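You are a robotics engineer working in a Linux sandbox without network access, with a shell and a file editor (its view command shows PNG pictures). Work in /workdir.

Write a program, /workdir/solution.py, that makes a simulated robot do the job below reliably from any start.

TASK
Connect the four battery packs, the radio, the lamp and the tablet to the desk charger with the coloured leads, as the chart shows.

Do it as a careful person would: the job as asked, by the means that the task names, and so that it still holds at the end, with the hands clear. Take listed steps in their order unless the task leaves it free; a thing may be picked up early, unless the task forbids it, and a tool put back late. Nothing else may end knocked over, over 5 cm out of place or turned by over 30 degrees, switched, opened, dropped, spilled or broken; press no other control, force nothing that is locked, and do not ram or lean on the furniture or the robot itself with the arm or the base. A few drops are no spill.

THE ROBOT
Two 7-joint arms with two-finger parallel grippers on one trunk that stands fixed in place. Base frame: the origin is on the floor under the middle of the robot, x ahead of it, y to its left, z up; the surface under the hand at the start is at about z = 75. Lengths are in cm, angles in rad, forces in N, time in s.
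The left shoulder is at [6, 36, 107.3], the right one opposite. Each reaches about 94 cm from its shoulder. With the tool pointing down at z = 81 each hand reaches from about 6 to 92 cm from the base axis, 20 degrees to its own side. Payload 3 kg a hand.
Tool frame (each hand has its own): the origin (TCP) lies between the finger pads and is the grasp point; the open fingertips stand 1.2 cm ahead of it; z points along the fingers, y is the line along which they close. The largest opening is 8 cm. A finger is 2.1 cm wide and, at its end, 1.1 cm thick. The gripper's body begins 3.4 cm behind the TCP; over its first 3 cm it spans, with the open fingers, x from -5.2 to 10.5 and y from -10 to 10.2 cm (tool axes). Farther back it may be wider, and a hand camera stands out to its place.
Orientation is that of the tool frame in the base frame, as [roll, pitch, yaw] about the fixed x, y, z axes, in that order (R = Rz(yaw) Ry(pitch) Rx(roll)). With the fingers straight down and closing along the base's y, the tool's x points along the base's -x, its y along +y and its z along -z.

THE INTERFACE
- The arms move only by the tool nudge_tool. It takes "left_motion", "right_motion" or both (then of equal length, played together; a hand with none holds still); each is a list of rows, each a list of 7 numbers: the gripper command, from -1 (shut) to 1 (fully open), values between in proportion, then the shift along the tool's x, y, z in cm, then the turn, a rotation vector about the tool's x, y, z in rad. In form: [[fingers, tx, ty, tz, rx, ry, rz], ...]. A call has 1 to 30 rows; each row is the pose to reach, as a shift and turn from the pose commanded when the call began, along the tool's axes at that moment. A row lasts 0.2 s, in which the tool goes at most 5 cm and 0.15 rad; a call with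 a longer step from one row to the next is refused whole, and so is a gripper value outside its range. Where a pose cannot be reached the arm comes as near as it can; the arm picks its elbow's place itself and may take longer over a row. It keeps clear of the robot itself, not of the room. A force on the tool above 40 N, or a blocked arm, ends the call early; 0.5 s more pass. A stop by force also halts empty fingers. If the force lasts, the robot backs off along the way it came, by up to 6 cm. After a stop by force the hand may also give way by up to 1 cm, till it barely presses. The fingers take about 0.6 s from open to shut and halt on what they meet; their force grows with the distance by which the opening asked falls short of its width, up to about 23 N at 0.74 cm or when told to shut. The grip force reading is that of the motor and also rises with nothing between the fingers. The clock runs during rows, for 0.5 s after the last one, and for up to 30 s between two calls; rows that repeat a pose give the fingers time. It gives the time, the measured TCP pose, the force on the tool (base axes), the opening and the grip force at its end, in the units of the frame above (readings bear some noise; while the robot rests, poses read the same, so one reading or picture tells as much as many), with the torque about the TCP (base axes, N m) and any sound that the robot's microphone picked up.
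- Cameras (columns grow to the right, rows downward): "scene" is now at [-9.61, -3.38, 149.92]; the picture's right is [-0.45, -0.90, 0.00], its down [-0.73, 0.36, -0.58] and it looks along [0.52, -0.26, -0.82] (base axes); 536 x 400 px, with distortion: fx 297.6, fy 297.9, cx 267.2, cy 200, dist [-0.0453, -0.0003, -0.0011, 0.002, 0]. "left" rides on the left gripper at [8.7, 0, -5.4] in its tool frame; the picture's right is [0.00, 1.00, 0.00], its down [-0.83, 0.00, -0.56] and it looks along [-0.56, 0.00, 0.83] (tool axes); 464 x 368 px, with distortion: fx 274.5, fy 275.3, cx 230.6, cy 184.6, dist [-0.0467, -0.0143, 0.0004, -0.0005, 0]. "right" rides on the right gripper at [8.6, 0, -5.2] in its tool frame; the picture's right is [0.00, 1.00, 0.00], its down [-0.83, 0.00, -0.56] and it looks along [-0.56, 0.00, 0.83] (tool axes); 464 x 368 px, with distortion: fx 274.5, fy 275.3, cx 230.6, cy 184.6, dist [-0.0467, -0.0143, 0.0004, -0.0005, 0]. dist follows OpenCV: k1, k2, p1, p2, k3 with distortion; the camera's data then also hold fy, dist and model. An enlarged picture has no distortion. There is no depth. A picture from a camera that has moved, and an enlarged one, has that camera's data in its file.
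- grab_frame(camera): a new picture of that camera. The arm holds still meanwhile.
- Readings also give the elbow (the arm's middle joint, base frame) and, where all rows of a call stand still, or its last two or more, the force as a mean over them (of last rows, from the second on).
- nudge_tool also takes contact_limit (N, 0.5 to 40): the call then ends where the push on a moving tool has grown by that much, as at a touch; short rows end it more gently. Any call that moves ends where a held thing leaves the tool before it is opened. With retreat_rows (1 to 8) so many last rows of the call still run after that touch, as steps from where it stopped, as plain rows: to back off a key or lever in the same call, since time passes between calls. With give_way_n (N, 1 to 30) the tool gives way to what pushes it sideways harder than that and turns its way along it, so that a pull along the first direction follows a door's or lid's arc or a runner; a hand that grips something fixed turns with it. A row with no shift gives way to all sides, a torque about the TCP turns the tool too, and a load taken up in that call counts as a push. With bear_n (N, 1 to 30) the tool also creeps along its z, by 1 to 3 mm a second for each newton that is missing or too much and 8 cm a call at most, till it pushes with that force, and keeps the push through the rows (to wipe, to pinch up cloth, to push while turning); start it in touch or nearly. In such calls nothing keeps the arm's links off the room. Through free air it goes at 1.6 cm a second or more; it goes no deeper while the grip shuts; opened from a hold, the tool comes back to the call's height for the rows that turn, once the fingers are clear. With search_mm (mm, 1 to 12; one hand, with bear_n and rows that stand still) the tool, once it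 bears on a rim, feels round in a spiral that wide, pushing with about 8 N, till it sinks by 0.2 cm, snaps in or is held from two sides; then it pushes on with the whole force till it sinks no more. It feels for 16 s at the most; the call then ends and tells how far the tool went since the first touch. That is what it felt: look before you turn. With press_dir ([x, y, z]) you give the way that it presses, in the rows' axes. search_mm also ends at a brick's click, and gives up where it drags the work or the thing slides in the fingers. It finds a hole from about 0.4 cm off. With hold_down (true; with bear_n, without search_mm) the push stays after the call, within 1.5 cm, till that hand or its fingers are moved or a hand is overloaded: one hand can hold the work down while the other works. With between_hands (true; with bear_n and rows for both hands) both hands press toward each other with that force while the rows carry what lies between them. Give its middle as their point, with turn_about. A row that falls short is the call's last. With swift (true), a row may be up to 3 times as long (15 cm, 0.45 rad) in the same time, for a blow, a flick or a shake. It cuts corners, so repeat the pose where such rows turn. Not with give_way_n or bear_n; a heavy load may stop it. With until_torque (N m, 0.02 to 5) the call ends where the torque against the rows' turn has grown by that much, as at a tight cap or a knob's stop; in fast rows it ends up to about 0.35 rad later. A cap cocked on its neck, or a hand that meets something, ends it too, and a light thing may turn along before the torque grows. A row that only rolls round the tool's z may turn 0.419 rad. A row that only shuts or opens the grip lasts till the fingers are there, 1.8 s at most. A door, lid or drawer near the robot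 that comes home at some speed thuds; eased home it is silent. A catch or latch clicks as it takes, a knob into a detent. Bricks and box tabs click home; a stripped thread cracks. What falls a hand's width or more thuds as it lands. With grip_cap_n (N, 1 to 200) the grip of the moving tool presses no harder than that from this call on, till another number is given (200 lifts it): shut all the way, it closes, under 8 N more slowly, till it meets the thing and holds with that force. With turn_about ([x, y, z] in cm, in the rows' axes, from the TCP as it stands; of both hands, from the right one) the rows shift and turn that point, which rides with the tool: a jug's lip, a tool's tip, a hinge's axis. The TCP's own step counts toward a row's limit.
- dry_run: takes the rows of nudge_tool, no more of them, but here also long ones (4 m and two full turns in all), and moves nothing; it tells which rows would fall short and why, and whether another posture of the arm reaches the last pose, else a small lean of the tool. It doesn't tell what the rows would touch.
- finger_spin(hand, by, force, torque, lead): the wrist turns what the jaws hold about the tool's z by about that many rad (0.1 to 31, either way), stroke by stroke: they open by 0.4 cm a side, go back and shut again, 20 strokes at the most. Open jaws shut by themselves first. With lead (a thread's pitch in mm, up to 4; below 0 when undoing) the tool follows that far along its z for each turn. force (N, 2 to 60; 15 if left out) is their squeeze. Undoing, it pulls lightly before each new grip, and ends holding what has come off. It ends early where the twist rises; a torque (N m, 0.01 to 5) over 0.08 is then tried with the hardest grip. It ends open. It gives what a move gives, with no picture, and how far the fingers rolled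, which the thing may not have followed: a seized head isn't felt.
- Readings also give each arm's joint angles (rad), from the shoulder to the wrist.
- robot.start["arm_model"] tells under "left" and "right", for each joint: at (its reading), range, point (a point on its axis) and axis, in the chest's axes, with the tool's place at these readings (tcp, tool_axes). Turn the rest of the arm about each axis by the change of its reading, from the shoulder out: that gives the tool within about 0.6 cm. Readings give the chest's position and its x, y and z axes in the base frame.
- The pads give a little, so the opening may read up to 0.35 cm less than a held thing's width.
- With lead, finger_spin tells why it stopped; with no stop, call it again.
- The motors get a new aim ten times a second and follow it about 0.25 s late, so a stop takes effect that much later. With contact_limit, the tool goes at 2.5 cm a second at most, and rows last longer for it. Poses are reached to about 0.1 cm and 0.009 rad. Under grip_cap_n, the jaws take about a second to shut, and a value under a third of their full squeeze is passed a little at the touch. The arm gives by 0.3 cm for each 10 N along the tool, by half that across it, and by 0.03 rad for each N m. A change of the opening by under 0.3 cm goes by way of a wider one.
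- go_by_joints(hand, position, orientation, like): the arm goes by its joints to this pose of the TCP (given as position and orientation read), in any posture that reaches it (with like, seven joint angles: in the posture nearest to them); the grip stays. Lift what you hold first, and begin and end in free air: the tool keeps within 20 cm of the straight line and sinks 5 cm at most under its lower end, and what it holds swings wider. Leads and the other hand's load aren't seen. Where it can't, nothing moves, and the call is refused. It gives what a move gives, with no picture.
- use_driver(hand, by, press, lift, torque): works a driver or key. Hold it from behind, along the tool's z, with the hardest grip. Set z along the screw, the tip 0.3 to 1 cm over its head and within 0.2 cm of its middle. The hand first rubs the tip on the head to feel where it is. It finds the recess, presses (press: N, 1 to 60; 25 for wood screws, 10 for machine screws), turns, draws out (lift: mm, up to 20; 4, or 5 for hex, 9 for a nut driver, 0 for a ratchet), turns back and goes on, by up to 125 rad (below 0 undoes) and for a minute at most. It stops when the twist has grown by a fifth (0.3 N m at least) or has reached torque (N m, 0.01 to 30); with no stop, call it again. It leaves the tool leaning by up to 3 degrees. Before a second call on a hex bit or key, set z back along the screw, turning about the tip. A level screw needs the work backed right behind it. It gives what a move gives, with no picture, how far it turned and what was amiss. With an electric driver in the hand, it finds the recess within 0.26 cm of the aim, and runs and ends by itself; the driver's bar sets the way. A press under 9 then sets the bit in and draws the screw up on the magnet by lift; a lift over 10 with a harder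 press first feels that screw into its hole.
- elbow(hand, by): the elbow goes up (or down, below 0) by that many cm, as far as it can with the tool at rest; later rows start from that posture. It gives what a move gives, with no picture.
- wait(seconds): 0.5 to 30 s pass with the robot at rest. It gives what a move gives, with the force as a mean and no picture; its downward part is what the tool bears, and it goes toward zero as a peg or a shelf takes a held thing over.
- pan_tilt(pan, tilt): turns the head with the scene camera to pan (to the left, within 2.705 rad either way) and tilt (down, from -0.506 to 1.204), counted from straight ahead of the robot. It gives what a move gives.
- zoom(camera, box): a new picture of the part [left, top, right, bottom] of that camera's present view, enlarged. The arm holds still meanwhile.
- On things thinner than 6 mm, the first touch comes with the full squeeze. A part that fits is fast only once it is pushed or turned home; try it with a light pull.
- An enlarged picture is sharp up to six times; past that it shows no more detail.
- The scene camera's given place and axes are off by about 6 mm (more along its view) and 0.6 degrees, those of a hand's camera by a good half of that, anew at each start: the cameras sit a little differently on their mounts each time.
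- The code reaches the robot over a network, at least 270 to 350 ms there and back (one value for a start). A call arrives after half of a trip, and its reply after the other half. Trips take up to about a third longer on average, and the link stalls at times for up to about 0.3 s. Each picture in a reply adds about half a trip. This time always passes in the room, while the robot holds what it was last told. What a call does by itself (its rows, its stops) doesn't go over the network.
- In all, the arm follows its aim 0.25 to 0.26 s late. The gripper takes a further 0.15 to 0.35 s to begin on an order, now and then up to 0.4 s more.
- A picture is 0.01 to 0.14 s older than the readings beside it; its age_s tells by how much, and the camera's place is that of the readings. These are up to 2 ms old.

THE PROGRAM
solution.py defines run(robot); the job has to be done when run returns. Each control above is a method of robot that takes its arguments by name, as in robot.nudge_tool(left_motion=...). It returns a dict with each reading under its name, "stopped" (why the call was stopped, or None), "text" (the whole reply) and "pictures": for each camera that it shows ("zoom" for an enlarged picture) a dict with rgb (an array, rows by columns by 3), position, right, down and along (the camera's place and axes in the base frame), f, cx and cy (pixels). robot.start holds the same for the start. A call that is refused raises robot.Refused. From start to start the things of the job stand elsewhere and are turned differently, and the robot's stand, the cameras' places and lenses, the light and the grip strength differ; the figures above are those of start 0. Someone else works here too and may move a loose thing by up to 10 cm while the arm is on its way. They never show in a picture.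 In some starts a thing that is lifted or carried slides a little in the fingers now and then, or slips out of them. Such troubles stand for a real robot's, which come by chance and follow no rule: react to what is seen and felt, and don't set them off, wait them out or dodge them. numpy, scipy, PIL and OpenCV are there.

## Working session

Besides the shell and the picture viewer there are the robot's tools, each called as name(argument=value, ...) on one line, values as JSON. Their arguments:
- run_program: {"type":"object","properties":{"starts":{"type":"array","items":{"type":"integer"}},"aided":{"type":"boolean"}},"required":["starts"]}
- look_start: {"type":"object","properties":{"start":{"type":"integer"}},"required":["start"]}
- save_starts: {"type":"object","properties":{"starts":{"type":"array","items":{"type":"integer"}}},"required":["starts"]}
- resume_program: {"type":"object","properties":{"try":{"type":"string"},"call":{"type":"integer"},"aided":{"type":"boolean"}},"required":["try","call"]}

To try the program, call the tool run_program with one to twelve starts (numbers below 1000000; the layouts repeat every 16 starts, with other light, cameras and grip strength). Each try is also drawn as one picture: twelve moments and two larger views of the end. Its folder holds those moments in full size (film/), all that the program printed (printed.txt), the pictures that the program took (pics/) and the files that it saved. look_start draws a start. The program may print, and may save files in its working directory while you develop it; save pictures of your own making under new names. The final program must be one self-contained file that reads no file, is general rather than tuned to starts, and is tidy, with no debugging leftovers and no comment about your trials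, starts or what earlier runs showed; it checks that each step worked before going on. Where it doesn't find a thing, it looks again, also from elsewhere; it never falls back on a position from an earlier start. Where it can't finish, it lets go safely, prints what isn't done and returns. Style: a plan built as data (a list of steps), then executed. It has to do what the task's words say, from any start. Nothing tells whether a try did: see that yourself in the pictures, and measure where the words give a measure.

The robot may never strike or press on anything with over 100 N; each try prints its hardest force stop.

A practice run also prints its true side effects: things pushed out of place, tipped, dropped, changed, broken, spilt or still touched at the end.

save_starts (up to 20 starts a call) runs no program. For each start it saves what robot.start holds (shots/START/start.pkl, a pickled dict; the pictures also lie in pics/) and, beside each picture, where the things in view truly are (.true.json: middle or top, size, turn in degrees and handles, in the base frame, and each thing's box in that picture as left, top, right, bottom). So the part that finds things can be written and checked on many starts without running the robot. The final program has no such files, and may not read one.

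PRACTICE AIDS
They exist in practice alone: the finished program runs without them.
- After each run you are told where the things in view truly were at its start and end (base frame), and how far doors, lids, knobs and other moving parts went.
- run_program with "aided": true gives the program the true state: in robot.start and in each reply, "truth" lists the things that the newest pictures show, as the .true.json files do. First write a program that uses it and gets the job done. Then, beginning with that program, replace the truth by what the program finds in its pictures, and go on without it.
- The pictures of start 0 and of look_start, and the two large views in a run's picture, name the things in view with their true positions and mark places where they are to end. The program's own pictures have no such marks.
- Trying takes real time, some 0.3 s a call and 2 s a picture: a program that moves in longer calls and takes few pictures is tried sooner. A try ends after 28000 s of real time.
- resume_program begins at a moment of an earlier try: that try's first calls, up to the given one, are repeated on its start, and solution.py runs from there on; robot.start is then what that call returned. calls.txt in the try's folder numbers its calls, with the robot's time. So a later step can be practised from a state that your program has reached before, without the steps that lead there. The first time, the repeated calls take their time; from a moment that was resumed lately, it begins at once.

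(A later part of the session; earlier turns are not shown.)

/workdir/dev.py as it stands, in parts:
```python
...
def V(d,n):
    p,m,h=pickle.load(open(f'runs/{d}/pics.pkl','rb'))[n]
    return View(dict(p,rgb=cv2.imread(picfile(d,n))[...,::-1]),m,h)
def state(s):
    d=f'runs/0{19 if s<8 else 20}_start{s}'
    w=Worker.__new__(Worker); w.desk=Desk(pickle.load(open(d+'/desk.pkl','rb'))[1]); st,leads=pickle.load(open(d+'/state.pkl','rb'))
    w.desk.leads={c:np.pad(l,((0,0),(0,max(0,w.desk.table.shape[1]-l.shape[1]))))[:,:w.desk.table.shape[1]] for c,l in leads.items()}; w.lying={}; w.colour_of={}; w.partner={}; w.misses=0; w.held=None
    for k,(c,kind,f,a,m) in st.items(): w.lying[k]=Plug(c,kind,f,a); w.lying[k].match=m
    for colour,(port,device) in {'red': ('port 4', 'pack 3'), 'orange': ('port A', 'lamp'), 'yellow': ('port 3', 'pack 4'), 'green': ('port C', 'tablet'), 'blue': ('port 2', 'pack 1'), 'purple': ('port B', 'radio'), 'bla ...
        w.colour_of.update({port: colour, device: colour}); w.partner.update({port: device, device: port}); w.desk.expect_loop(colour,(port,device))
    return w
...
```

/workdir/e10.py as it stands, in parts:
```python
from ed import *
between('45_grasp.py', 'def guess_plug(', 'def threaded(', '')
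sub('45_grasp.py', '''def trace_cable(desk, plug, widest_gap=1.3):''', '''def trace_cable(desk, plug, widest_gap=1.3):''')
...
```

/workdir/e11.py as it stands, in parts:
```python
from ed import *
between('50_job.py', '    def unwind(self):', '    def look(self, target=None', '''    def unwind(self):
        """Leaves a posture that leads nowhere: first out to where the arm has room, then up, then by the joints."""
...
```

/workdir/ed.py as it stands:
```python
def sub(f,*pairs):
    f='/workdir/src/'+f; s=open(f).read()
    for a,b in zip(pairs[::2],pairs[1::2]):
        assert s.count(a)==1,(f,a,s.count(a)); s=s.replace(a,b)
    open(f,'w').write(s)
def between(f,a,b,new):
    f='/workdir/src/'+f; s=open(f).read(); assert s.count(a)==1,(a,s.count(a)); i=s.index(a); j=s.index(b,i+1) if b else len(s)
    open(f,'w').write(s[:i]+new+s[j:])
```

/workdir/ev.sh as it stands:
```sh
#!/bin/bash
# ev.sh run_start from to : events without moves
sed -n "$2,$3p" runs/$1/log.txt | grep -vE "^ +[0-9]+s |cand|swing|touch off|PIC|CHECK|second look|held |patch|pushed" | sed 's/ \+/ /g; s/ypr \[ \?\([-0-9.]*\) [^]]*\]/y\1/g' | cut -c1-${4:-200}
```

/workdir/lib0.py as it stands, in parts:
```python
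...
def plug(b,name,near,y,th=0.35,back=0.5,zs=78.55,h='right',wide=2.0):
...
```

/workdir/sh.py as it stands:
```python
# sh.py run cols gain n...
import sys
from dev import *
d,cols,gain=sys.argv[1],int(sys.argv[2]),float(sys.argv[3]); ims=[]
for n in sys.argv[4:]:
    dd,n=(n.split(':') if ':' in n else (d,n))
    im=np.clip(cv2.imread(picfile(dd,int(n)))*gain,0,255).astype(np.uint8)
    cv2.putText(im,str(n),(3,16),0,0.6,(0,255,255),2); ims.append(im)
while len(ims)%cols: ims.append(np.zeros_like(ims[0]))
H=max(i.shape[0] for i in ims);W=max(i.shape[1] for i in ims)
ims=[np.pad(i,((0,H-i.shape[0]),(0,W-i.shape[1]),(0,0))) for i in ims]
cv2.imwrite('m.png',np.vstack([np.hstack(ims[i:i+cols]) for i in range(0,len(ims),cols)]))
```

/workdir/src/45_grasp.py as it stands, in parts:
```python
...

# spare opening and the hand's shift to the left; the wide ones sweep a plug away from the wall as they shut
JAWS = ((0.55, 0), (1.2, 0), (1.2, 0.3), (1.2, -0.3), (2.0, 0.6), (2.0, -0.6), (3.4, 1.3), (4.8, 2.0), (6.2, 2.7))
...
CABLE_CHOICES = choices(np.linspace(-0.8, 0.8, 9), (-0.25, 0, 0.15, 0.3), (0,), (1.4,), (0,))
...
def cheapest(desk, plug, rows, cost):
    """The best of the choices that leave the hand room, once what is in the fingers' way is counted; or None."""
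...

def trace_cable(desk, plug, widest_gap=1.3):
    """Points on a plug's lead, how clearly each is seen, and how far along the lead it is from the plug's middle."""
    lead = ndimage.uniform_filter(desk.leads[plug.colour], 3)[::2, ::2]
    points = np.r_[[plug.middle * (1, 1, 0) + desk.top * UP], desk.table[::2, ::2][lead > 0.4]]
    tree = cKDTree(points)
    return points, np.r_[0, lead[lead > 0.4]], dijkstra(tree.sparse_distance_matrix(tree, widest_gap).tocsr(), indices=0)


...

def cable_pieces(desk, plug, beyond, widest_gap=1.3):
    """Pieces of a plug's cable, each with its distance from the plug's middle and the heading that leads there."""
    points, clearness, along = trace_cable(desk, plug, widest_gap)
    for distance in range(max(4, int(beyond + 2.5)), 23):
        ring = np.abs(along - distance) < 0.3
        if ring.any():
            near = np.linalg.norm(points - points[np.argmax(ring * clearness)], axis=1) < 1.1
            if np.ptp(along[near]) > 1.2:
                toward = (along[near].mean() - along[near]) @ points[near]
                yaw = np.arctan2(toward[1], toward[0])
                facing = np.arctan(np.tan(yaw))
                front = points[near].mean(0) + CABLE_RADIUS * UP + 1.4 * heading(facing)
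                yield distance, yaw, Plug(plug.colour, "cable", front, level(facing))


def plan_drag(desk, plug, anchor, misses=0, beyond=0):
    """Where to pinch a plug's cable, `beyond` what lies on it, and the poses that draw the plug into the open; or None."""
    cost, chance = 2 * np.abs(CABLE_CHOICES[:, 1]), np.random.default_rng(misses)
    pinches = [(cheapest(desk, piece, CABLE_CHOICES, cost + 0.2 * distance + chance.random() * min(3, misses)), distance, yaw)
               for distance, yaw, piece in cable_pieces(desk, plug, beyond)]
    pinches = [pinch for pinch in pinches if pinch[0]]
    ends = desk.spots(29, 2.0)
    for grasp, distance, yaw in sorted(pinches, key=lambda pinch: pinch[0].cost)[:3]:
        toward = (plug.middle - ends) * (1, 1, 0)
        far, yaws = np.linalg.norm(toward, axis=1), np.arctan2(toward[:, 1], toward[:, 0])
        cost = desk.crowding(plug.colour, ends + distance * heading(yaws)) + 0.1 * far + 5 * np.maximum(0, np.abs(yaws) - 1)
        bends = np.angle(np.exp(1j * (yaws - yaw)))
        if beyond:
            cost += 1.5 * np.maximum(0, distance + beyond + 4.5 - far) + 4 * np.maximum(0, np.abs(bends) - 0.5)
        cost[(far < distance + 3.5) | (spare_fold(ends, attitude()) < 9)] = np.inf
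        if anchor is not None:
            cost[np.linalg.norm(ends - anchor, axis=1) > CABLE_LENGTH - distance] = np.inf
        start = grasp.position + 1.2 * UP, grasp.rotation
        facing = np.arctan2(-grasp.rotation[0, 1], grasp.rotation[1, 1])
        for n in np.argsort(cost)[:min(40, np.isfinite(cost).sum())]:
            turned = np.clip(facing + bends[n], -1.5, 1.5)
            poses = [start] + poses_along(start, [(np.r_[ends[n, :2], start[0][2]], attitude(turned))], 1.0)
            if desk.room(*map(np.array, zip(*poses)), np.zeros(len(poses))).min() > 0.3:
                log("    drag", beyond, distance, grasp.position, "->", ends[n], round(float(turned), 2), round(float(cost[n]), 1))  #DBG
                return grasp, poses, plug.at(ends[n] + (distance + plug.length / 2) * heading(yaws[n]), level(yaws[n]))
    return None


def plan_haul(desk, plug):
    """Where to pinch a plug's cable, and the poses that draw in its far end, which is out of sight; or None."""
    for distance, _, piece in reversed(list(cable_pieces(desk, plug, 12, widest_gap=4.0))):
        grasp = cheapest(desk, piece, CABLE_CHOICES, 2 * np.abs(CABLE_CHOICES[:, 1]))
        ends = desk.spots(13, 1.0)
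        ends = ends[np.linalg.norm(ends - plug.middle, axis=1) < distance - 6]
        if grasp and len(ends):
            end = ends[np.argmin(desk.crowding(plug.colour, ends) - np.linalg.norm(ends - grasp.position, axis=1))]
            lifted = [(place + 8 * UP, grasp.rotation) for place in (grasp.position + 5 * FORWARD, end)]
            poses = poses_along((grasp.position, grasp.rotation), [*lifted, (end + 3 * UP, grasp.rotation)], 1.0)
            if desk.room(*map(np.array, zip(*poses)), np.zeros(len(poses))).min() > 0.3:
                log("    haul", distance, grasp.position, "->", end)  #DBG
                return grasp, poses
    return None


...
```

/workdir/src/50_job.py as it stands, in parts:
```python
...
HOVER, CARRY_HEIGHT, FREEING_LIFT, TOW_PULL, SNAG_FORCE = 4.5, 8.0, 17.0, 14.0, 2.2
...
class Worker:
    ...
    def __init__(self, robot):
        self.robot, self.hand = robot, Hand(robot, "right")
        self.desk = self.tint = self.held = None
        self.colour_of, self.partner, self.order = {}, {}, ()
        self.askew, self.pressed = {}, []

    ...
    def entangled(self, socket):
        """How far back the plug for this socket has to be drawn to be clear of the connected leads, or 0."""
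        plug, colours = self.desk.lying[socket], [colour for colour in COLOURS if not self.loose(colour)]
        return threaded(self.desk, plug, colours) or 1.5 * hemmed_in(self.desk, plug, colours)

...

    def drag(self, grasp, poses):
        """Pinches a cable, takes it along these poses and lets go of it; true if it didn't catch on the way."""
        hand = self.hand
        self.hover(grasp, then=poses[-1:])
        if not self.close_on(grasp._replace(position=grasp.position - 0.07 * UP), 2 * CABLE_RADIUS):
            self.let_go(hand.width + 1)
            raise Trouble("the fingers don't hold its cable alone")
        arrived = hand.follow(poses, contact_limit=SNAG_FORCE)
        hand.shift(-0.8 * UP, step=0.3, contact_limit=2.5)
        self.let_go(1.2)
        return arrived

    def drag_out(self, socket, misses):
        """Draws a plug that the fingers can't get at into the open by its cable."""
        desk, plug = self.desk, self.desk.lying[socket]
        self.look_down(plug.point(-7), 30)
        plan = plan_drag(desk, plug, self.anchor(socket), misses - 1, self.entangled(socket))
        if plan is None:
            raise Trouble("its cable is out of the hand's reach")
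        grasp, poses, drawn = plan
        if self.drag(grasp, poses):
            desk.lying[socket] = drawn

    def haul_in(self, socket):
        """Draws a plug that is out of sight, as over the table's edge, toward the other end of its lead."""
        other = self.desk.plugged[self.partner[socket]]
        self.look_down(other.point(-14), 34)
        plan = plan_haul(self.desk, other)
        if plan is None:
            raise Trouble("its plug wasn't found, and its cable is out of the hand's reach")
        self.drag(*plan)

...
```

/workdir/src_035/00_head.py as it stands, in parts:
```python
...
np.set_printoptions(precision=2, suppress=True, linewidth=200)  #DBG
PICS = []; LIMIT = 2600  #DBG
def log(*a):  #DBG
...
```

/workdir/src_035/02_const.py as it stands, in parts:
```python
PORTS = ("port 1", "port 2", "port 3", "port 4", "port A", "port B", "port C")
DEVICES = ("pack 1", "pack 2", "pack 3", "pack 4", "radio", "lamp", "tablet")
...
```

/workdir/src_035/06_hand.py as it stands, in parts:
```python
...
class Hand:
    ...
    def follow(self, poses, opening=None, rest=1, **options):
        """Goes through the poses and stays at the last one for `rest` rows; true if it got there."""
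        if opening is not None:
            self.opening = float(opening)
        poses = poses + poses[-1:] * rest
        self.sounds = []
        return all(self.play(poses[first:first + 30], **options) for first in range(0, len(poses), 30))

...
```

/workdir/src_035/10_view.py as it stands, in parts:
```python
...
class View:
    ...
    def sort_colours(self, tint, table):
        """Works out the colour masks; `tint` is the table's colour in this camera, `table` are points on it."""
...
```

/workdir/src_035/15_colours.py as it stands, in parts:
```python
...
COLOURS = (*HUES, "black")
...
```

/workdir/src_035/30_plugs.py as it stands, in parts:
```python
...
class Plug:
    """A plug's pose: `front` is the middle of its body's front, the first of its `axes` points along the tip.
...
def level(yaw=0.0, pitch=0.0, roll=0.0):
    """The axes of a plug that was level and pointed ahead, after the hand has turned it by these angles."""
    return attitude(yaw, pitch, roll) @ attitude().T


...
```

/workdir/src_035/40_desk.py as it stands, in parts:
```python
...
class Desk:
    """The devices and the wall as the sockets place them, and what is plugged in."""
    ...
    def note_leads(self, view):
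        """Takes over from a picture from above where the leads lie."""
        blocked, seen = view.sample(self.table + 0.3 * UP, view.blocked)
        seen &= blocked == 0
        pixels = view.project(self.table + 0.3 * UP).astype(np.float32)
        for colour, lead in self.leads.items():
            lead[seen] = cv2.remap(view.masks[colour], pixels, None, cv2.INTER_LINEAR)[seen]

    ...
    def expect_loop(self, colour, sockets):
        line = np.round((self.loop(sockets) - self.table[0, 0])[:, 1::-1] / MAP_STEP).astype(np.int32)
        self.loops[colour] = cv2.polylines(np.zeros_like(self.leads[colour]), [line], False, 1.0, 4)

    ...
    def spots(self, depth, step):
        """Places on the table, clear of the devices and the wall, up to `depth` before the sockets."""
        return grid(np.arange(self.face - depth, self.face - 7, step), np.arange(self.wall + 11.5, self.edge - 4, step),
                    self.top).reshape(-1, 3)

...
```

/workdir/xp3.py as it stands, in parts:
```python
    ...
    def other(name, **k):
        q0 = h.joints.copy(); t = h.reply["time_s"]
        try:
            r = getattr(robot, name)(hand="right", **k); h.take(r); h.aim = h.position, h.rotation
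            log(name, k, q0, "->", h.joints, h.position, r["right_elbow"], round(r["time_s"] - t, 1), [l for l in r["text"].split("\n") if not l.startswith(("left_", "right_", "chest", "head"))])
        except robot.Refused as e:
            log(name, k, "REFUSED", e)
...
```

```bash
cd /workdir && ./ev.sh 037_start287 1172 1700 170 | grep -v "grasp .* cable" | head -120; grep -n "PIC" runs/037_start287/log.txt | awk -F: '$1>1080 && $1<1700' | tr -s ' ' | tr '\n' ';' | cut -c1-1500
```

```text
DONE pack 1
 found {'port B': purple flat [ 52.6 -49.45 75.46] y-0.12 m0.94, 'radio': purple small [ 51.97 -54.18 75.46] y-0.13 m0.94}
 found {'tablet': green small [ 50.35 -28.31 75.45] y-0.6 m0.94}
STEP deliver port A orange misses 0
 found {'lamp': orange small [ 61.92 -35.44 75.45] y-0.44 m0.93}
 found {'port A': orange flat [55.09 -4.15 75.42] y0.38 m0.82, 'lamp': orange small [ 61.9 -35.47 75.46] y-0.44 m0.91}
 found {'port A': orange flat [55.16 -4.22 75.46] y0.42 m0.86}
TROUBLE its plug is entangled with another lead
TROUBLE in drag its cable is out of the hand's reach
STEP deliver port A orange misses 1
 found {'port A': orange flat [55.16 -4.25 75.46] y0.41 m0.85}
TROUBLE its plug is entangled with another lead
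 drag 2.6315231084784987 7 [48.91 -8.94 76.31] -> [ 41.44 -19.05 75.01] 0.85 1.9
STEP deliver port A orange misses 2
 found {}
 found {'lamp': orange small [ 61.79 -35.47 75.46] y-0.5 m0.91}
 found {'port A': orange flat [52.82 -4.2 75.43] y1.06 m0.76, 'lamp': orange small [ 61.77 -35.43 75.46] y-0.51 m0.95}
 found {'lamp': orange small [52.64 -4.04 75.45] y1.02 m0.75}
TROUBLE its plug wasn't found
GAVE UP Step(action=<function Worker.plug_in at 0x7f9a09220b80>, socket='port A') its plug wasn't found
 found {'port B': purple flat [ 52.62 -49.51 75.46] y-0.14 m0.93, 'radio': purple small [ 52.01 -54.22 75.46] y-0.13 m0.94}
 found {'tablet': green small [ 50.37 -28.25 75.44] y-0.66 m0.93}
STEP deliver lamp orange misses 0
 found {'lamp': orange small [52.64 -4.06 75.45] y1.03 m0.76}
TROUBLE its plug is entangled with another lead
 drag 2.8136797035003522 7 [ 48.24 -11. 76.31] -> [ 39.44 -17.05 75.01] 0.76 1.7
STEP deliver lamp orange misses 1
 found {'port A': orange flat [52.63 -4.19 75.45] y0.98 m0.74}
 found {'port A': orange flat [52.55 -4.23 75.44] y1.05 m0.68, 'lamp': orange small [ 61.73 -35.42 75.46] y-0.51 m0.91}
 found {'lamp': orange small [ 61.78 -35.43 75.45] y-0.51 m0.96}
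 grasp orange small [ 61.78 -35.43 75.45] y-0.51 m0.96 ([0.0, 0.55, 0.0, 2.05, 0.0, 1.2, 0.0], 2.33)
 grasp orange small [ 61.78 -35.43 75.47] y-0.51 m0.93 ([0.0, 0.55, 0.0, 2.05, 0.0, 1.2, 0.0], 2.33)
 grasp orange flat [52.24 -4.1 75.45] y1.35 m0.00 None
 drag 0 6 [48.39 -9.95 76.31] -> [ 43.44 -25.05 75.01] 1.16 3.0
DONE lamp
 found {'tablet': green small [ 50.37 -28.25 75.44] y-0.67 m0.93}
MAKE WAY tablet 5.1
STEP slide_back tablet green misses 0
 found {'tablet': green small [ 50.38 -28.2 75.44] y-0.67 m0.95}
 grasp green small [ 50.38 -28.2 75.44] y-0.67 m0.95 ([0.0, 0.48, 0.0, 1.85, 0.0, 1.2, 0.0], 0.22)
 grasp green small [ 50.38 -28.19 75.43] y-0.67 m0.93 ([0.0, 0.48, 0.0, 1.85, 0.0, 1.2, 0.0], 0.22)
 spot [ 42.44 -30.05 75.01] from [ 49.47 -27.48 75.45]
STEP deliver port B purple misses 0
 found {'port B': purple flat [ 52.67 -49.51 75.48] y-0.13 m0.96, 'radio': purple small [ 52.05 -54.26 75.47] y-0.13 m0.96}
 grasp purple flat [ 52.67 -49.51 75.48] y-0.13 m0.96 ([0.0, 0.35, 0.0, 1.85, 0.0, 1.2, 0.0], 0.01)
 grasp purple flat [ 52.67 -49.5 75.46] y-0.13 m0.95 ([0.0, 0.35, 0.0, 1.85, 0.0, 1.2, 0.0], 0.02)
 grasp purple small [ 51.34 -55.18 75.48] y-1.19 m0.00 ([-0.15, 0.35, 0.08, 1.85, 0.0, 1.2, 0.0], 2.71)
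DONE port B
 found {'tablet': green small [ 43.27 -31.26 75.44] y-0.85 m0.95}
STEP deliver radio purple misses 0
 found {'radio': purple small [ 51.7 -54.64 75.47] y-1.25 m0.95}
 grasp purple small [ 51.7 -54.64 75.47] y-1.25 m0.95 ([0.0, 0.48, 0.0, 1.85, 0.0, 1.2, 0.0], 0.1)
 grasp purple small [ 51.7 -54.64 75.47] y-1.25 m0.93 ([0.0, 0.48, 0.0, 1.85, 0.0, 1.2, 0.0], 0.1)
DONE radio
STEP deliver port C green misses 0
 found {'tablet': green small [ 43.19 -31.35 75.44] y-0.9 m0.95}
 found {'port C': green flat [55.33 -7.57 75.42] y0.08 m0.80, 'tablet': green small [ 43.14 -31.4 75.44] y-0.91 m0.94}
 found {'port C': green flat [55.34 -7.6 75.43] y0.24 m0.87}
TROUBLE its plug is entangled with another lead
TROUBLE in drag its cable is out of the hand's reach
STEP deliver port C green misses 1
 found {'port C': green flat [55.34 -7.63 75.43] y0.21 m0.87}
TROUBLE its plug is entangled with another lead
TROUBLE in drag its cable is out of the hand's reach
STEP deliver port C green misses 2
 found {'port C': green flat [55.33 -7.62 75.44] y0.22 m0.87}
 grasp green flat [55.33 -7.62 75.44] y0.22 m0.87 ([-0.15, 0.2, 0.0, 1.0, 0.45, 1.2, 0.0], 7.15)
 grasp green flat [55.32 -7.55 75.46] y0.28 m0.84 ([-0.15, 0.2, 0.0, 1.0, 0.45, 1.2, 0.0], 7.18)
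TROUBLE something is under the fingers
STEP deliver port C green misses 3
 found {'port C': green flat [55.4 -7.57 75.43] y0.26 m0.88}
TROUBLE its plug is entangled with another lead
TROUBLE in drag its cable is out of the hand's reach
STEP deliver port C green misses 4
 found {'port C': green flat [55.36 -7.53 75.44] y0.27 m0.89}
TROUBLE its plug is entangled with another lead
TROUBLE in drag its cable is out of the hand's reach
STEP deliver port C green misses 5
 found {'port C': green flat [55.4 -7.56 75.43] y0.26 m0.88}
 grasp green flat [55.4 -7.56 75.43] y0.26 m0.88 ([0.0, 0.2, 0.0, 1.0, 0.45, 1.2, -0.3], 7.06)
 grasp green flat [55.37 -7.51 75.46] y0.28 m0.87 ([0.0, 0.2, 0.0, 1.0, 0.45, 1.2, -0.3], 6.98)
TROUBLE something is under the fingers
TROUBLE in drag its cable is out of the hand's reach
GAVE UP Step(action=<function Worker.plug_in at 0x7f9a09220b80>, socket='port C') its cable is out of the hand's reach
STEP deliver tablet green misses 0
 found {'tablet': green small [ 43.18 -31.34 75.44] y-0.9 m0.94}
 grasp green small [ 43.18 -31.34 75.44] y-0.9 m0.94 ([0.0, 0.55, 0.0, 2.05, 0.0, 1.2, 0.0], 1.28)
 grasp green small [ 43.18 -31.34 75.46] y-0.89 m0.92 ([0.0, 0.55, 0.0, 2.05, 0.0, 1.2, 0.0], 1.27)
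 grasp green flat [54.53 -6.73 75.42] y1.35 m0.00 ([0.0, 0.0, 0.0, 2.3, 0.45, 1.2, 0.0], 7.2)
CAUGHT
TROUBLE the lead or the hand caught on something
1089: PIC 76 look;1098: PIC 77 look;1109: PIC 78 look;1121: PIC 79 look;1135: PIC 80 look;1144: PIC 81 look;1150: PIC 82 look;1161: PIC 83 look;1181: PIC 84 look;1192: PIC 85 look;1198: PIC 86 look;1203: PIC 87 look;1209: PIC 88 look;1214: PIC 89 look;1221: PIC 90 look;1225: PIC 91 look;1232: PIC 92 look;1270: PIC 93 look;1274: PIC 94 look;1278: PIC 95 look;1283: PIC 96 look;1292: PIC 97 look;1297: PIC 98 look;1301: PIC 99 look;1307: PIC 100 look;1310: PIC 101 look;1315: PIC 102 look;1319: PIC 103 look;1325: PIC 104 look;1331: PIC 105 look;1339: PIC 106 look;1350: PIC 107 look;1357: PIC 108 look;1391: PIC 109 look;1398: PIC 110 look;1402: PIC 111 look;1408: PIC 112 look;1413: PIC 113 look;1419: PIC 114 look;1451: PIC 115 look;1465: PIC 116 look;1472: PIC 117 look;1479: PIC 118 look;1502: PIC 119 look;1510: PIC 120 look;1522: PIC 121 look;1536: PIC 122 look;1542: PIC 123 look;1548: PIC 124 look;1560: PIC 125 look;1578: PIC 126 look;1583: PIC 127 look;1586: PIC 128 look;1592: PIC 129 look;1596: PIC 130 look;1602: PIC 131 look;1606: PIC 132 look;1612: PIC 133 look;1616: PIC 134 look;1622: PIC 135 look;1633: PIC 136 look;1639: PIC 137 look;1643: PIC 138 look;1649: PIC 139 look;1653: PIC 140 look;1658: PIC 141 look;1668: PIC 142 look;1673: PIC 143 look;1679: PIC 144 look;
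```

```bash
cd /workdir && grep -n "PIC" runs/037_start287/log.txt | awk -F: '$1>260 && $1<1080' | tr -s ' ' | sed 's/ PIC //; s/ look//' | tr '\n' ' '; echo; ./ev.sh 037_start287 260 1080 150 | grep -v "grasp" | cut -c1-230 | head -90
```

```text
280:29 294:30 316:31 391:32 413:33 421:34 433:35 447:36 469:37 477:38 488:39 502:40 524:41 532:42 550:43 556:44 568:45 585:46 608:47 616:48 648:49 662:50 693:51 701:52 727:53 734:54 741:55 771:56 779:57 797:58 823:59 834:60 845:61 863:62 880:63 887:64 925:65 933:66 968:67 976:68 999:69 1010:70 1022:71 1039:72 1055:73 1064:74 1075:75 
 spot [42.94 -4.05 75.01] from [ 64.19 -13.1 75.51]
 found {'port 4': red round [ 60.03 -16.1 75.53] y-0.61 m0.90, 'pack 3': red round [43.34 -9.32 75.56] y-0.59 m0.95}
 found {'port A': orange flat [ 52.71 -22.06 75.47] y0.18 m0.92, 'lamp': orange small [ 62.52 -34.95 75.45] y0.16 m0.91}
 found {'port 3': yellow round [60.86 9.99 75.54] y0.17 m0.92, 'pack 4': yellow round [45.83 -0.97 75.56] y-1.1 m0.94}
 found {'port C': green flat [ 47.62 -24.61 75.48] y0.13 m0.93, 'tablet': green small [ 48.52 -35.97 75.44] y-0.23 m0.92}
 found {'port 2': blue round [ 60.87 -26.07 75.55] y-0.05 m0.92, 'pack 1': blue round [ 55.82 -18.98 75.54] y-0.18 m0.92}
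 found {'port B': purple flat [ 52.62 -49.52 75.47] y-0.12 m0.95, 'radio': purple small [ 51.99 -54.29 75.46] y-0.13 m0.94}
 found {'port 1': black round [56.92 -6.71 75.52] y-0.18 m0.90, 'pack 2': black round [58.12 -2.86 75.51] y0.05 m0.90}
ORDER ('black', 'red', 'yellow', 'blue', 'orange', 'purple', 'green') 6.4 {('blue', 'orange'): 1.7}
ENDS black [(0.4, [('port 1', -6.5), ('pack 2', -2.9)]), (0.4, [('pack 2', -2.9), ('port 1', -6.5)]), (3.9, [('port 1', -2.9), ('pack 2', -6.5)]), (2.
ENDS red [(0.1, [('port 4', -15.4), ('pack 3', -8.6)]), (0.8, [('pack 3', -8.6), ('port 4', -15.4)]), (8.1, [('port 4', -8.6), ('pack 3', -15.4)]), (2
ENDS yellow [(4.4, [('port 3', 9.8), ('pack 4', 0.1)]), (0.9, [('pack 4', 0.1), ('port 3', 9.8)]), (5.2, [('port 3', 0.1), ('pack 4', 9.8)]), (7.4, [(
ENDS blue [(6.3, [('port 2', -26.0), ('pack 1', -18.8)]), (11.7, [('pack 1', -18.8), ('port 2', -26.0)]), (1.3, [('port 2', -18.8), ('pack 1', -26.0)]
ENDS orange [(0.7, [('port A', -22.3), ('lamp', -35.1)]), (4.4, [('lamp', -35.1), ('port A', -22.3)])]
ENDS purple [(5.2, [('port B', -49.4), ('radio', -54.1)]), (5.9, [('radio', -54.1), ('port B', -49.4)])]
ENDS green [(5.3, [('port C', -24.8), ('tablet', -35.7)]), (12.4, [('tablet', -35.7), ('port C', -24.8)])]
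PLAN ['port 1', 'pack 2', 'port 4', 'pack 3', 'pack 4', 'port 3', 'port 2', 'pack 1', 'port A', 'lamp', 'port B', 'radio', 'port C', 'tablet']
 found {'port 4': red round [ 60.1 -16.05 75.53] y-0.59 m0.91, 'pack 3': red round [43.39 -9.29 75.56] y-0.59 m0.95}
 found {'port 3': yellow round [60.91 10.07 75.54] y0.19 m0.91, 'pack 4': yellow round [45.87 -0.88 75.56] y-1.1 m0.93}
 found {'port 2': blue round [ 55.81 -18.98 75.54] y-0.2 m0.92}
 found {'port A': orange flat [ 52.73 -21.99 75.45] y0.18 m0.93}
 found {}
 found {}
STEP deliver port 1 black misses 0
 found {'port 1': black round [57.02 -6.79 75.56] y-0.19 m0.88, 'pack 2': black round [58.17 -3. 75.61] y0.03 m0.81}
DONE port 1
 found {'port 4': red round [ 60.15 -16.09 75.53] y-0.59 m0.91, 'pack 3': red round [ 48.11 -11.34 75.54] y-0.18 m0.82}
 found {'port 3': yellow round [60.95 10. 75.54] y0.18 m0.91, 'pack 4': yellow round [45.91 -0.85 75.56] y-1.09 m0.93}
 found {'port 2': blue round [ 55.82 -18.97 75.54] y-0.19 m0.92}
 found {'port A': orange flat [ 52.73 -21.99 75.46] y0.18 m0.93}
 found {}
 found {}
STEP deliver pack 2 black misses 0
 found {'pack 2': black round [58.51 -2.78 75.56] y-0.24 m0.89}
DONE pack 2
 found {'port 3': yellow round [60.95 10.01 75.53] y0.18 m0.91, 'pack 4': yellow round [45.84 -0.75 75.54] y-1.09 m0.91}
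 found {'port 2': blue round [ 55.82 -18.99 75.54] y-0.2 m0.93, 'pack 1': blue round [ 60.86 -25.99 75.54] y-0.05 m0.93}
 found {'port A': orange flat [ 52.71 -22.01 75.45] y0.18 m0.92}
 found {}
 found {'port C': green flat [ 47.62 -24.53 75.45] y0.16 m0.93}
MAKE WAY port 2 3.1
STEP slide_back port 2 blue misses 0
 found {'port 2': blue round [ 55.83 -18.98 75.54] y-0.19 m0.96, 'pack 1': blue round [ 60.91 -26.05 75.54] y-0.06 m0.96}
 spot [ 48.94 -18.55 75.01] from [ 54.66 -18.75 75.53]
STEP deliver port 4 red misses 0
 found {'port 4': red round [ 60.29 -16.07 75.52] y-0.57 m0.94}
DONE port 4
 found {'port 3': yellow round [60.91 10. 75.53] y0.17 m0.90, 'pack 4': yellow round [45.82 -0.74 75.54] y-1.09 m0.91}
 found {'port 2': blue round [ 54.65 -17.11 75.53] y-0.01 m0.75, 'pack 1': blue round [ 60.74 -25.98 75.54] y-0.06 m0.93}
 found {'port A': orange flat [ 52.67 -21.87 75.45] y0.21 m0.93}
 found {}
 found {'port C': green flat [ 47.65 -24.56 75.45] y0.2 m0.92}
MAKE WAY port 2 4.3
STEP slide_back port 2 blue misses 0
 found {'port 2': blue round [ 54.85 -17.07 75.55] y0. m0.95, 'pack 1': blue round [ 60.83 -26.01 75.53] y-0.06 m0.95}
TROUBLE its plug is entangled with another lead
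 drag 3.4263761856034822 8 [ 45.39 -17.36 76.31] -> [ 37.44 -23.05 75.01] 0.35 1.7
STEP slide_back port 2 blue misses 1
 found {'port 2': blue round [ 46.2 -19.11 75.55] y0.27 m0.96, 'pack 1': blue round [ 58.41 -25.7 75.54] y0.16 m0.87}
TROUBLE its plug is entangled with another lead
 drag 0.0 4 [ 41.25 -20.57 76.31] -> [ 37.44 -19.05 75.01] -0.05 0.8
STEP slide_back port 2 blue misses 2
 found {'port 2': blue round [ 42.64 -17.18 75.54] y0.23 m0.96}
FREE
 spot [ 41.44 -15.05 75.01] from [ 41.47 -17.45 75.54]
STEP deliver pack 3 red misses 0
 found {'pack 3': red round [ 52.33 -14.42 75.6 ] y0.77 m0.87}
 found {'pack 3': red round [ 52.33 -14.38 75.61] y0.76 m0.85}
TROUBLE its plug is entangled with another lead
 drag 0.0 8 [ 45.82 -11.6 76.31] -> [ 43.44 -25.05 75.01] 1.5 2.3
STEP deliver pack 3 red misses 1
 found {'pack 3': red round [ 51.35 -18.44 75.62] y1.82 m0.86}
CAUGHT
TROUBLE the lead or the hand caught on something
 drag 0.0 9 [ 45.3 -20.04 76.31] -> [43.44 -9.05 75.01] -0.9 1.4
STEP deliver pack 3 red misses 2
 found {'pack 3': red round [ 51.75 -18.18 75.58] y1.35 m0.93}
 searched ['snap'] [-0.02 -0.02 0.29]
DONE pack 3
 found {'port 2': blue round [ 51.84 -11.56 75.56] y1.26 m0.93, 'pack 1': blue round [ 58.58 -27.67 75.54] y0.03 m0.93}
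 found {'port A': orange flat [ 53.36 -21.82 75.46] y0.32 m0.92}
 found {}
 found {'port C': green flat [ 48.47 -25.36 75.46] y0.21 m0.93}
MAKE WAY port 2 5.9
STEP slide_back port 2 blue misses 0
 found {'port 2': blue round [ 51.88 -11.48 75.53] y1.26 m0.94}
TROUBLE its plug is entangled with another lead
 drag 0.0 4 [ 50.23 -16.52 76.31] -> [ 45.44 -19.05 75.01] 0.81 0.9
STEP slide_back port 2 blue misses 1
 found {'port 2': blue round [ 47.08 -14.64 75.56] y1.6 m0.95, 'pack 1': blue round [ 58.44 -28.98 75.53] y-0.1 m0.95}
```

```bash
cd /workdir && python sh.py 037_start287 4 1.2 30 62 65 67 72 75 76 80 84 87 90 129 >/dev/null
```

```text
(no output)
```

View /workdir/m.png

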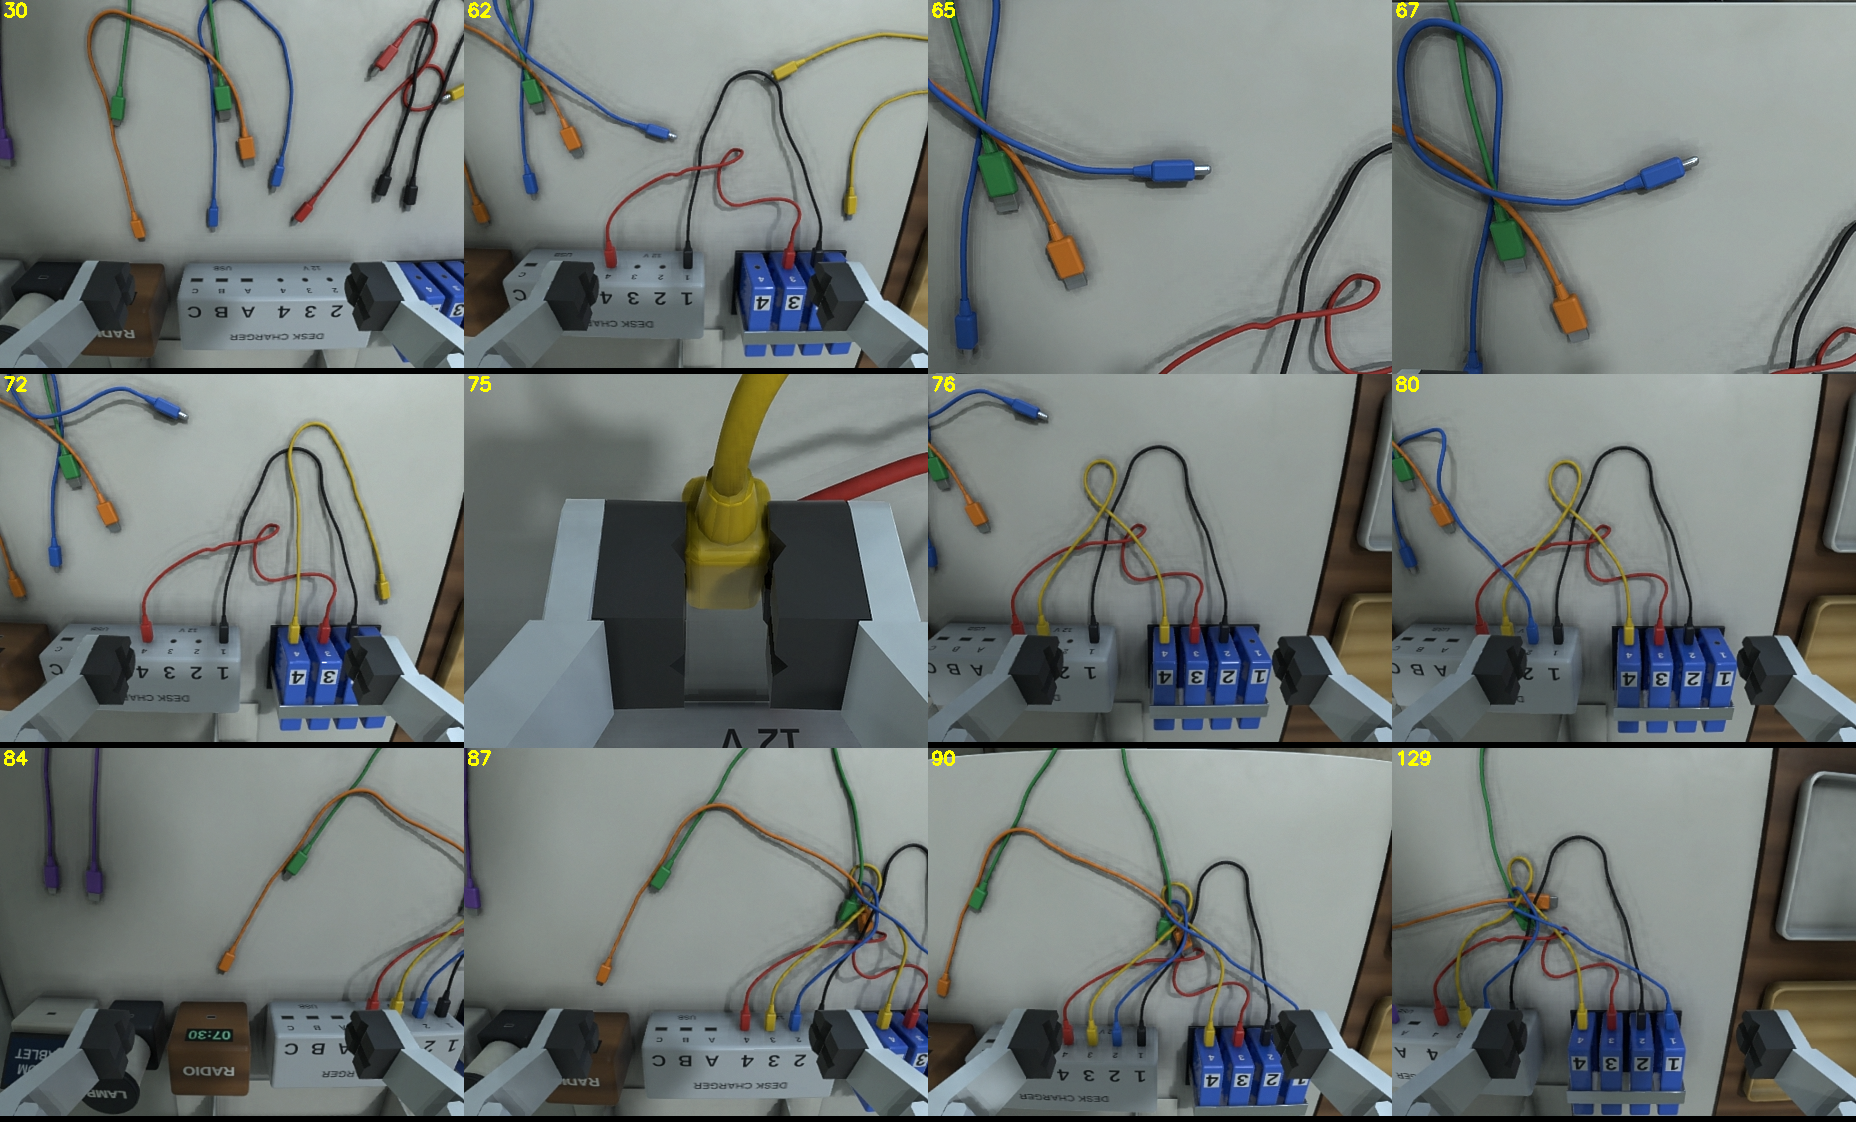

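```bash
cd /workdir && grep " drag \[" runs/037_start287/log.txt | sed 's/ \+/ /g; s/err \[[^]]*\]//; s/stopped in row \([0-9]*\).*/STOP \1/; s/q \[[^]]*\]//' | tail -12; cat > e12.py <<'EOF'
from ed import *
sub('45_grasp.py', '''    pinches = [(cheapest(desk, piece, CABLE_CHOICES, cost + 0.2 * distance + chance.random() * min(3, misses)), distance, yaw)
               for distance, yaw, piece in cable_pieces(desk, plug, beyond)]
    pinches = [pinch for pinch in pinches if pinch[0]]
    ends = desk.spots(29, 2.0)
''', '''    ends, pinches = desk.spots(29, 2.0), []
    for widest_gap in (NARROW_GAP, WIDE_GAP):
        for distance, yaw, piece in () if pinches else cable_pieces(desk, plug, beyond, widest_gap):
            grasp = cheapest(desk, piece, CABLE_CHOICES, cost + 0.2 * distance + chance.random() * min(3, misses))
            pinches += [(grasp, distance, yaw)] if grasp else []
''',
'def trace_cable(desk, plug, widest_gap=1.3):','def trace_cable(desk, plug, widest_gap=NARROW_GAP):',
'def cable_pieces(desk, plug, beyond, widest_gap=1.3):','def cable_pieces(desk, plug, beyond, widest_gap):',
'cable_pieces(desk, plug, 12, widest_gap=4.0)','cable_pieces(desk, plug, 12, WIDE_GAP)',
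'''# spare opening and''','''# how long a stretch of a cable may be hidden where it is traced
NARROW_GAP, WIDE_GAP = 1.3, 4.0

# spare opening and''')
sub('50_job.py', '''        arrived = hand.follow(poses, contact_limit=SNAG_FORCE)
''', '''        arrived = hand.follow(poses, contact_limit=SNAG_FORCE * np.clip(self.snags[colour], 1, 4).item())
        self.snags[colour] = 0 if arrived else self.snags[colour] + 1
''',
'''    def drag(self, grasp, poses):
        """Pinches a cable, takes it along these poses and lets go of it; true if it didn't catch on the way."""
''','''    def drag(self, colour, grasp, poses):
        """Takes a cable along these poses, more firmly if it keeps catching; true if it didn't catch this time."""
''',
'if self.drag(grasp, poses):','if self.drag(plug.colour, grasp, poses):',
'self.drag(*plan)','self.drag(other.colour, *plan)',
'self.askew, self.pressed = {}, []','self.askew, self.pressed, self.snags = {}, [], dict.fromkeys(COLOURS, 0)')
EOF
python e12.py && cat > t49.py <<'EOF'
exec(open('dev.py').read())
d='037_start287'
w=state(15); desk=w.desk=Desk(pickle.load(open(f'runs/{d}/desk.pkl','rb'))[1]); tint=pickle.load(open(f'runs/{d}/tint.pkl','rb'))
for colour,(port,device) in {'red': ('port 4', 'pack 3'), 'orange': ('port A', 'lamp'), 'yellow': ('port 3', 'pack 4'), 'green': ('port C', 'tablet'), 'blue': ('port 2', 'pack 1'), 'purple': ('port B', 'radio'), 'black': ('port 1', 'pack 2')}.items(): desk.expect_loop(colour,(port,device))
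for s in PORTS[:4]+DEVICES[:4]: desk.plugged[s]=Plug(w.colour_of[s],'round',desk.sockets[s],np.eye(3))
for n in (127,128,129,130,131):
    v=V(d,n); v.sort_colours(tint,desk.table[::5,::5]); desk.note_leads(v)
log=print
p=Plug('green','flat',np.array([55.34,-7.6,75.43]),level(0.24)); desk.lying['port C']=p
e=w.entangled('port C'); print(e)
for m in (0,1,2):
    import io,contextlib
    b=io.StringIO()
    with contextlib.redirect_stdout(b): r=plan_drag(desk,p,None,m,e)
    print([l for l in b.getvalue().split('\n') if 'drag' in l], r is not None)
EOF
python t49.py
```

```text
 916s drag [ 45.44 -19.01 77.46] [ 0.82 -0. 0. ]  F [-0.3, 0.0, -1.0] w 0.22  
 917s drag [ 45.38 -19.07 76.71] [ 0.82 -0. 0. ]  F [-0.4, -0.2, -0.6] w 0.22  
 952s drag [ 41.44 -21.12 77.48] [-1.5 -0. -0. ]  F [-1.3, 0.1, -0.4] w 0.23  
 954s drag [ 41.46 -21.09 76.69] [-1.5 -0. -0. ]  F [-0.7, -1.0, 0.2] w 0.23  
 1328s drag [ 47.28 -11.04 77.51] [ 0.99 -0. 0. ]  F [0.7, 2.0, 0.5] w 0.25  STOP 5
 1330s drag [ 47.31 -11.13 76.74] [ 0.99 -0. 0. ]  F [1.1, 2.6, 0.7] w 0.25  
 1431s drag [ 47.22 -11.86 77.5 ] [1.03 0. 0. ]  F [0.3, 0.8, -0.3] w 0.23  STOP 4
 1432s drag [ 47.14 -11.8 76.67] [1.02 0. 0. ]  F [-0.1, 0.6, 0.8] w 0.23  
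 1836s drag [ 39.43 -23.05 77.49] [-1.18 -0. -0. ]  F [-0.1, -0.4, 0.2] w 0.18  
 1837s drag [ 39.42 -23.04 76.67] [-1.18 -0. -0. ]  F [0.2, 0.4, -0.1] w 0.18  
 1933s drag [ 37.43 -17.06 77.55] [-1.05 -0. -0. ]  F [-0.2, 0.1, -0.7] w 0.22  
 1934s drag [ 37.47 -17.06 76.74] [-1.05 -0. -0. ]  F [-1.4, 0.7, -0.1] w 0.22  
1.5
['    drag 1.5 5 [49.643 -9.123 76.307] -> [39.443 -7.05  75.007] -0.06 1.5'] True
['    drag 1.5 8 [46.293 -9.88  76.307] -> [ 37.443 -15.05   75.007] 0.4 1.8'] True
['    drag 1.5 5 [49.643 -9.123 76.307] -> [39.443 -7.05  75.007] -0.06 1.5'] True
```

```bash
cd /workdir && cat > e13.py <<'EOF'
from ed import *
between('45_grasp.py', '''    cost, chance = 2 * np.abs(CABLE_CHOICES[:, 1]), np.random.default_rng(misses)''', '''        toward = (plug.middle - ends)''', '''    ends, chance = desk.spots(29, 2.0), np.random.default_rng(misses)

    def pinches(widest_gap):
        found = [(plan_pinch(desk, piece, 0.2 * distance + chance.random() * min(3, misses)), distance, yaw)
                 for distance, yaw, piece in cable_pieces(desk, plug, beyond, widest_gap)]
        return sorted((pinch for pinch in found if pinch[0]), key=lambda pinch: pinch[0].cost)[:3]

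    for grasp, distance, yaw in pinches(NARROW_GAP) or pinches(WIDE_GAP):
''')
sub('45_grasp.py', '''def plan_drag(''', '''def plan_pinch(desk, piece, extra_cost=0.0):
    """The best way to take hold of a piece of cable, or None."""
    return cheapest(desk, piece, CABLE_CHOICES, 2 * np.abs(CABLE_CHOICES[:, 1]) + extra_cost)


def plan_drag(''',
'''        grasp = cheapest(desk, piece, CABLE_CHOICES, 2 * np.abs(CABLE_CHOICES[:, 1]))
        ends = desk.spots(13, 1.0)
''','''        grasp, ends = plan_pinch(desk, piece), desk.spots(13, 1.0)
''')
sub('50_job.py', '''SNAG_FORCE * np.clip(self.snags[colour], 1, 4).item())
        self.snags[colour] = 0 if arrived else self.snags[colour] + 1
''', '''SNAG_FORCE * min(max(1, self.snags[colour]), 4))
        self.snags[colour] += not arrived
''')
EOF
python e13.py && python t49.py && python build.py && sed -i 's/LIMIT = 2600/LIMIT = 3200/' src/00_head.py && python build.py
```

```text
1.5
['    drag 1.5 5 [49.643 -9.123 76.307] -> [39.443 -7.05  75.007] -0.06 1.5'] True
['    drag 1.5 8 [46.293 -9.88  76.307] -> [ 37.443 -15.05   75.007] 0.4 1.8'] True
['    drag 1.5 5 [49.643 -9.123 76.307] -> [39.443 -7.05  75.007] -0.06 1.5'] True
2038 lines
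2038 lines
```

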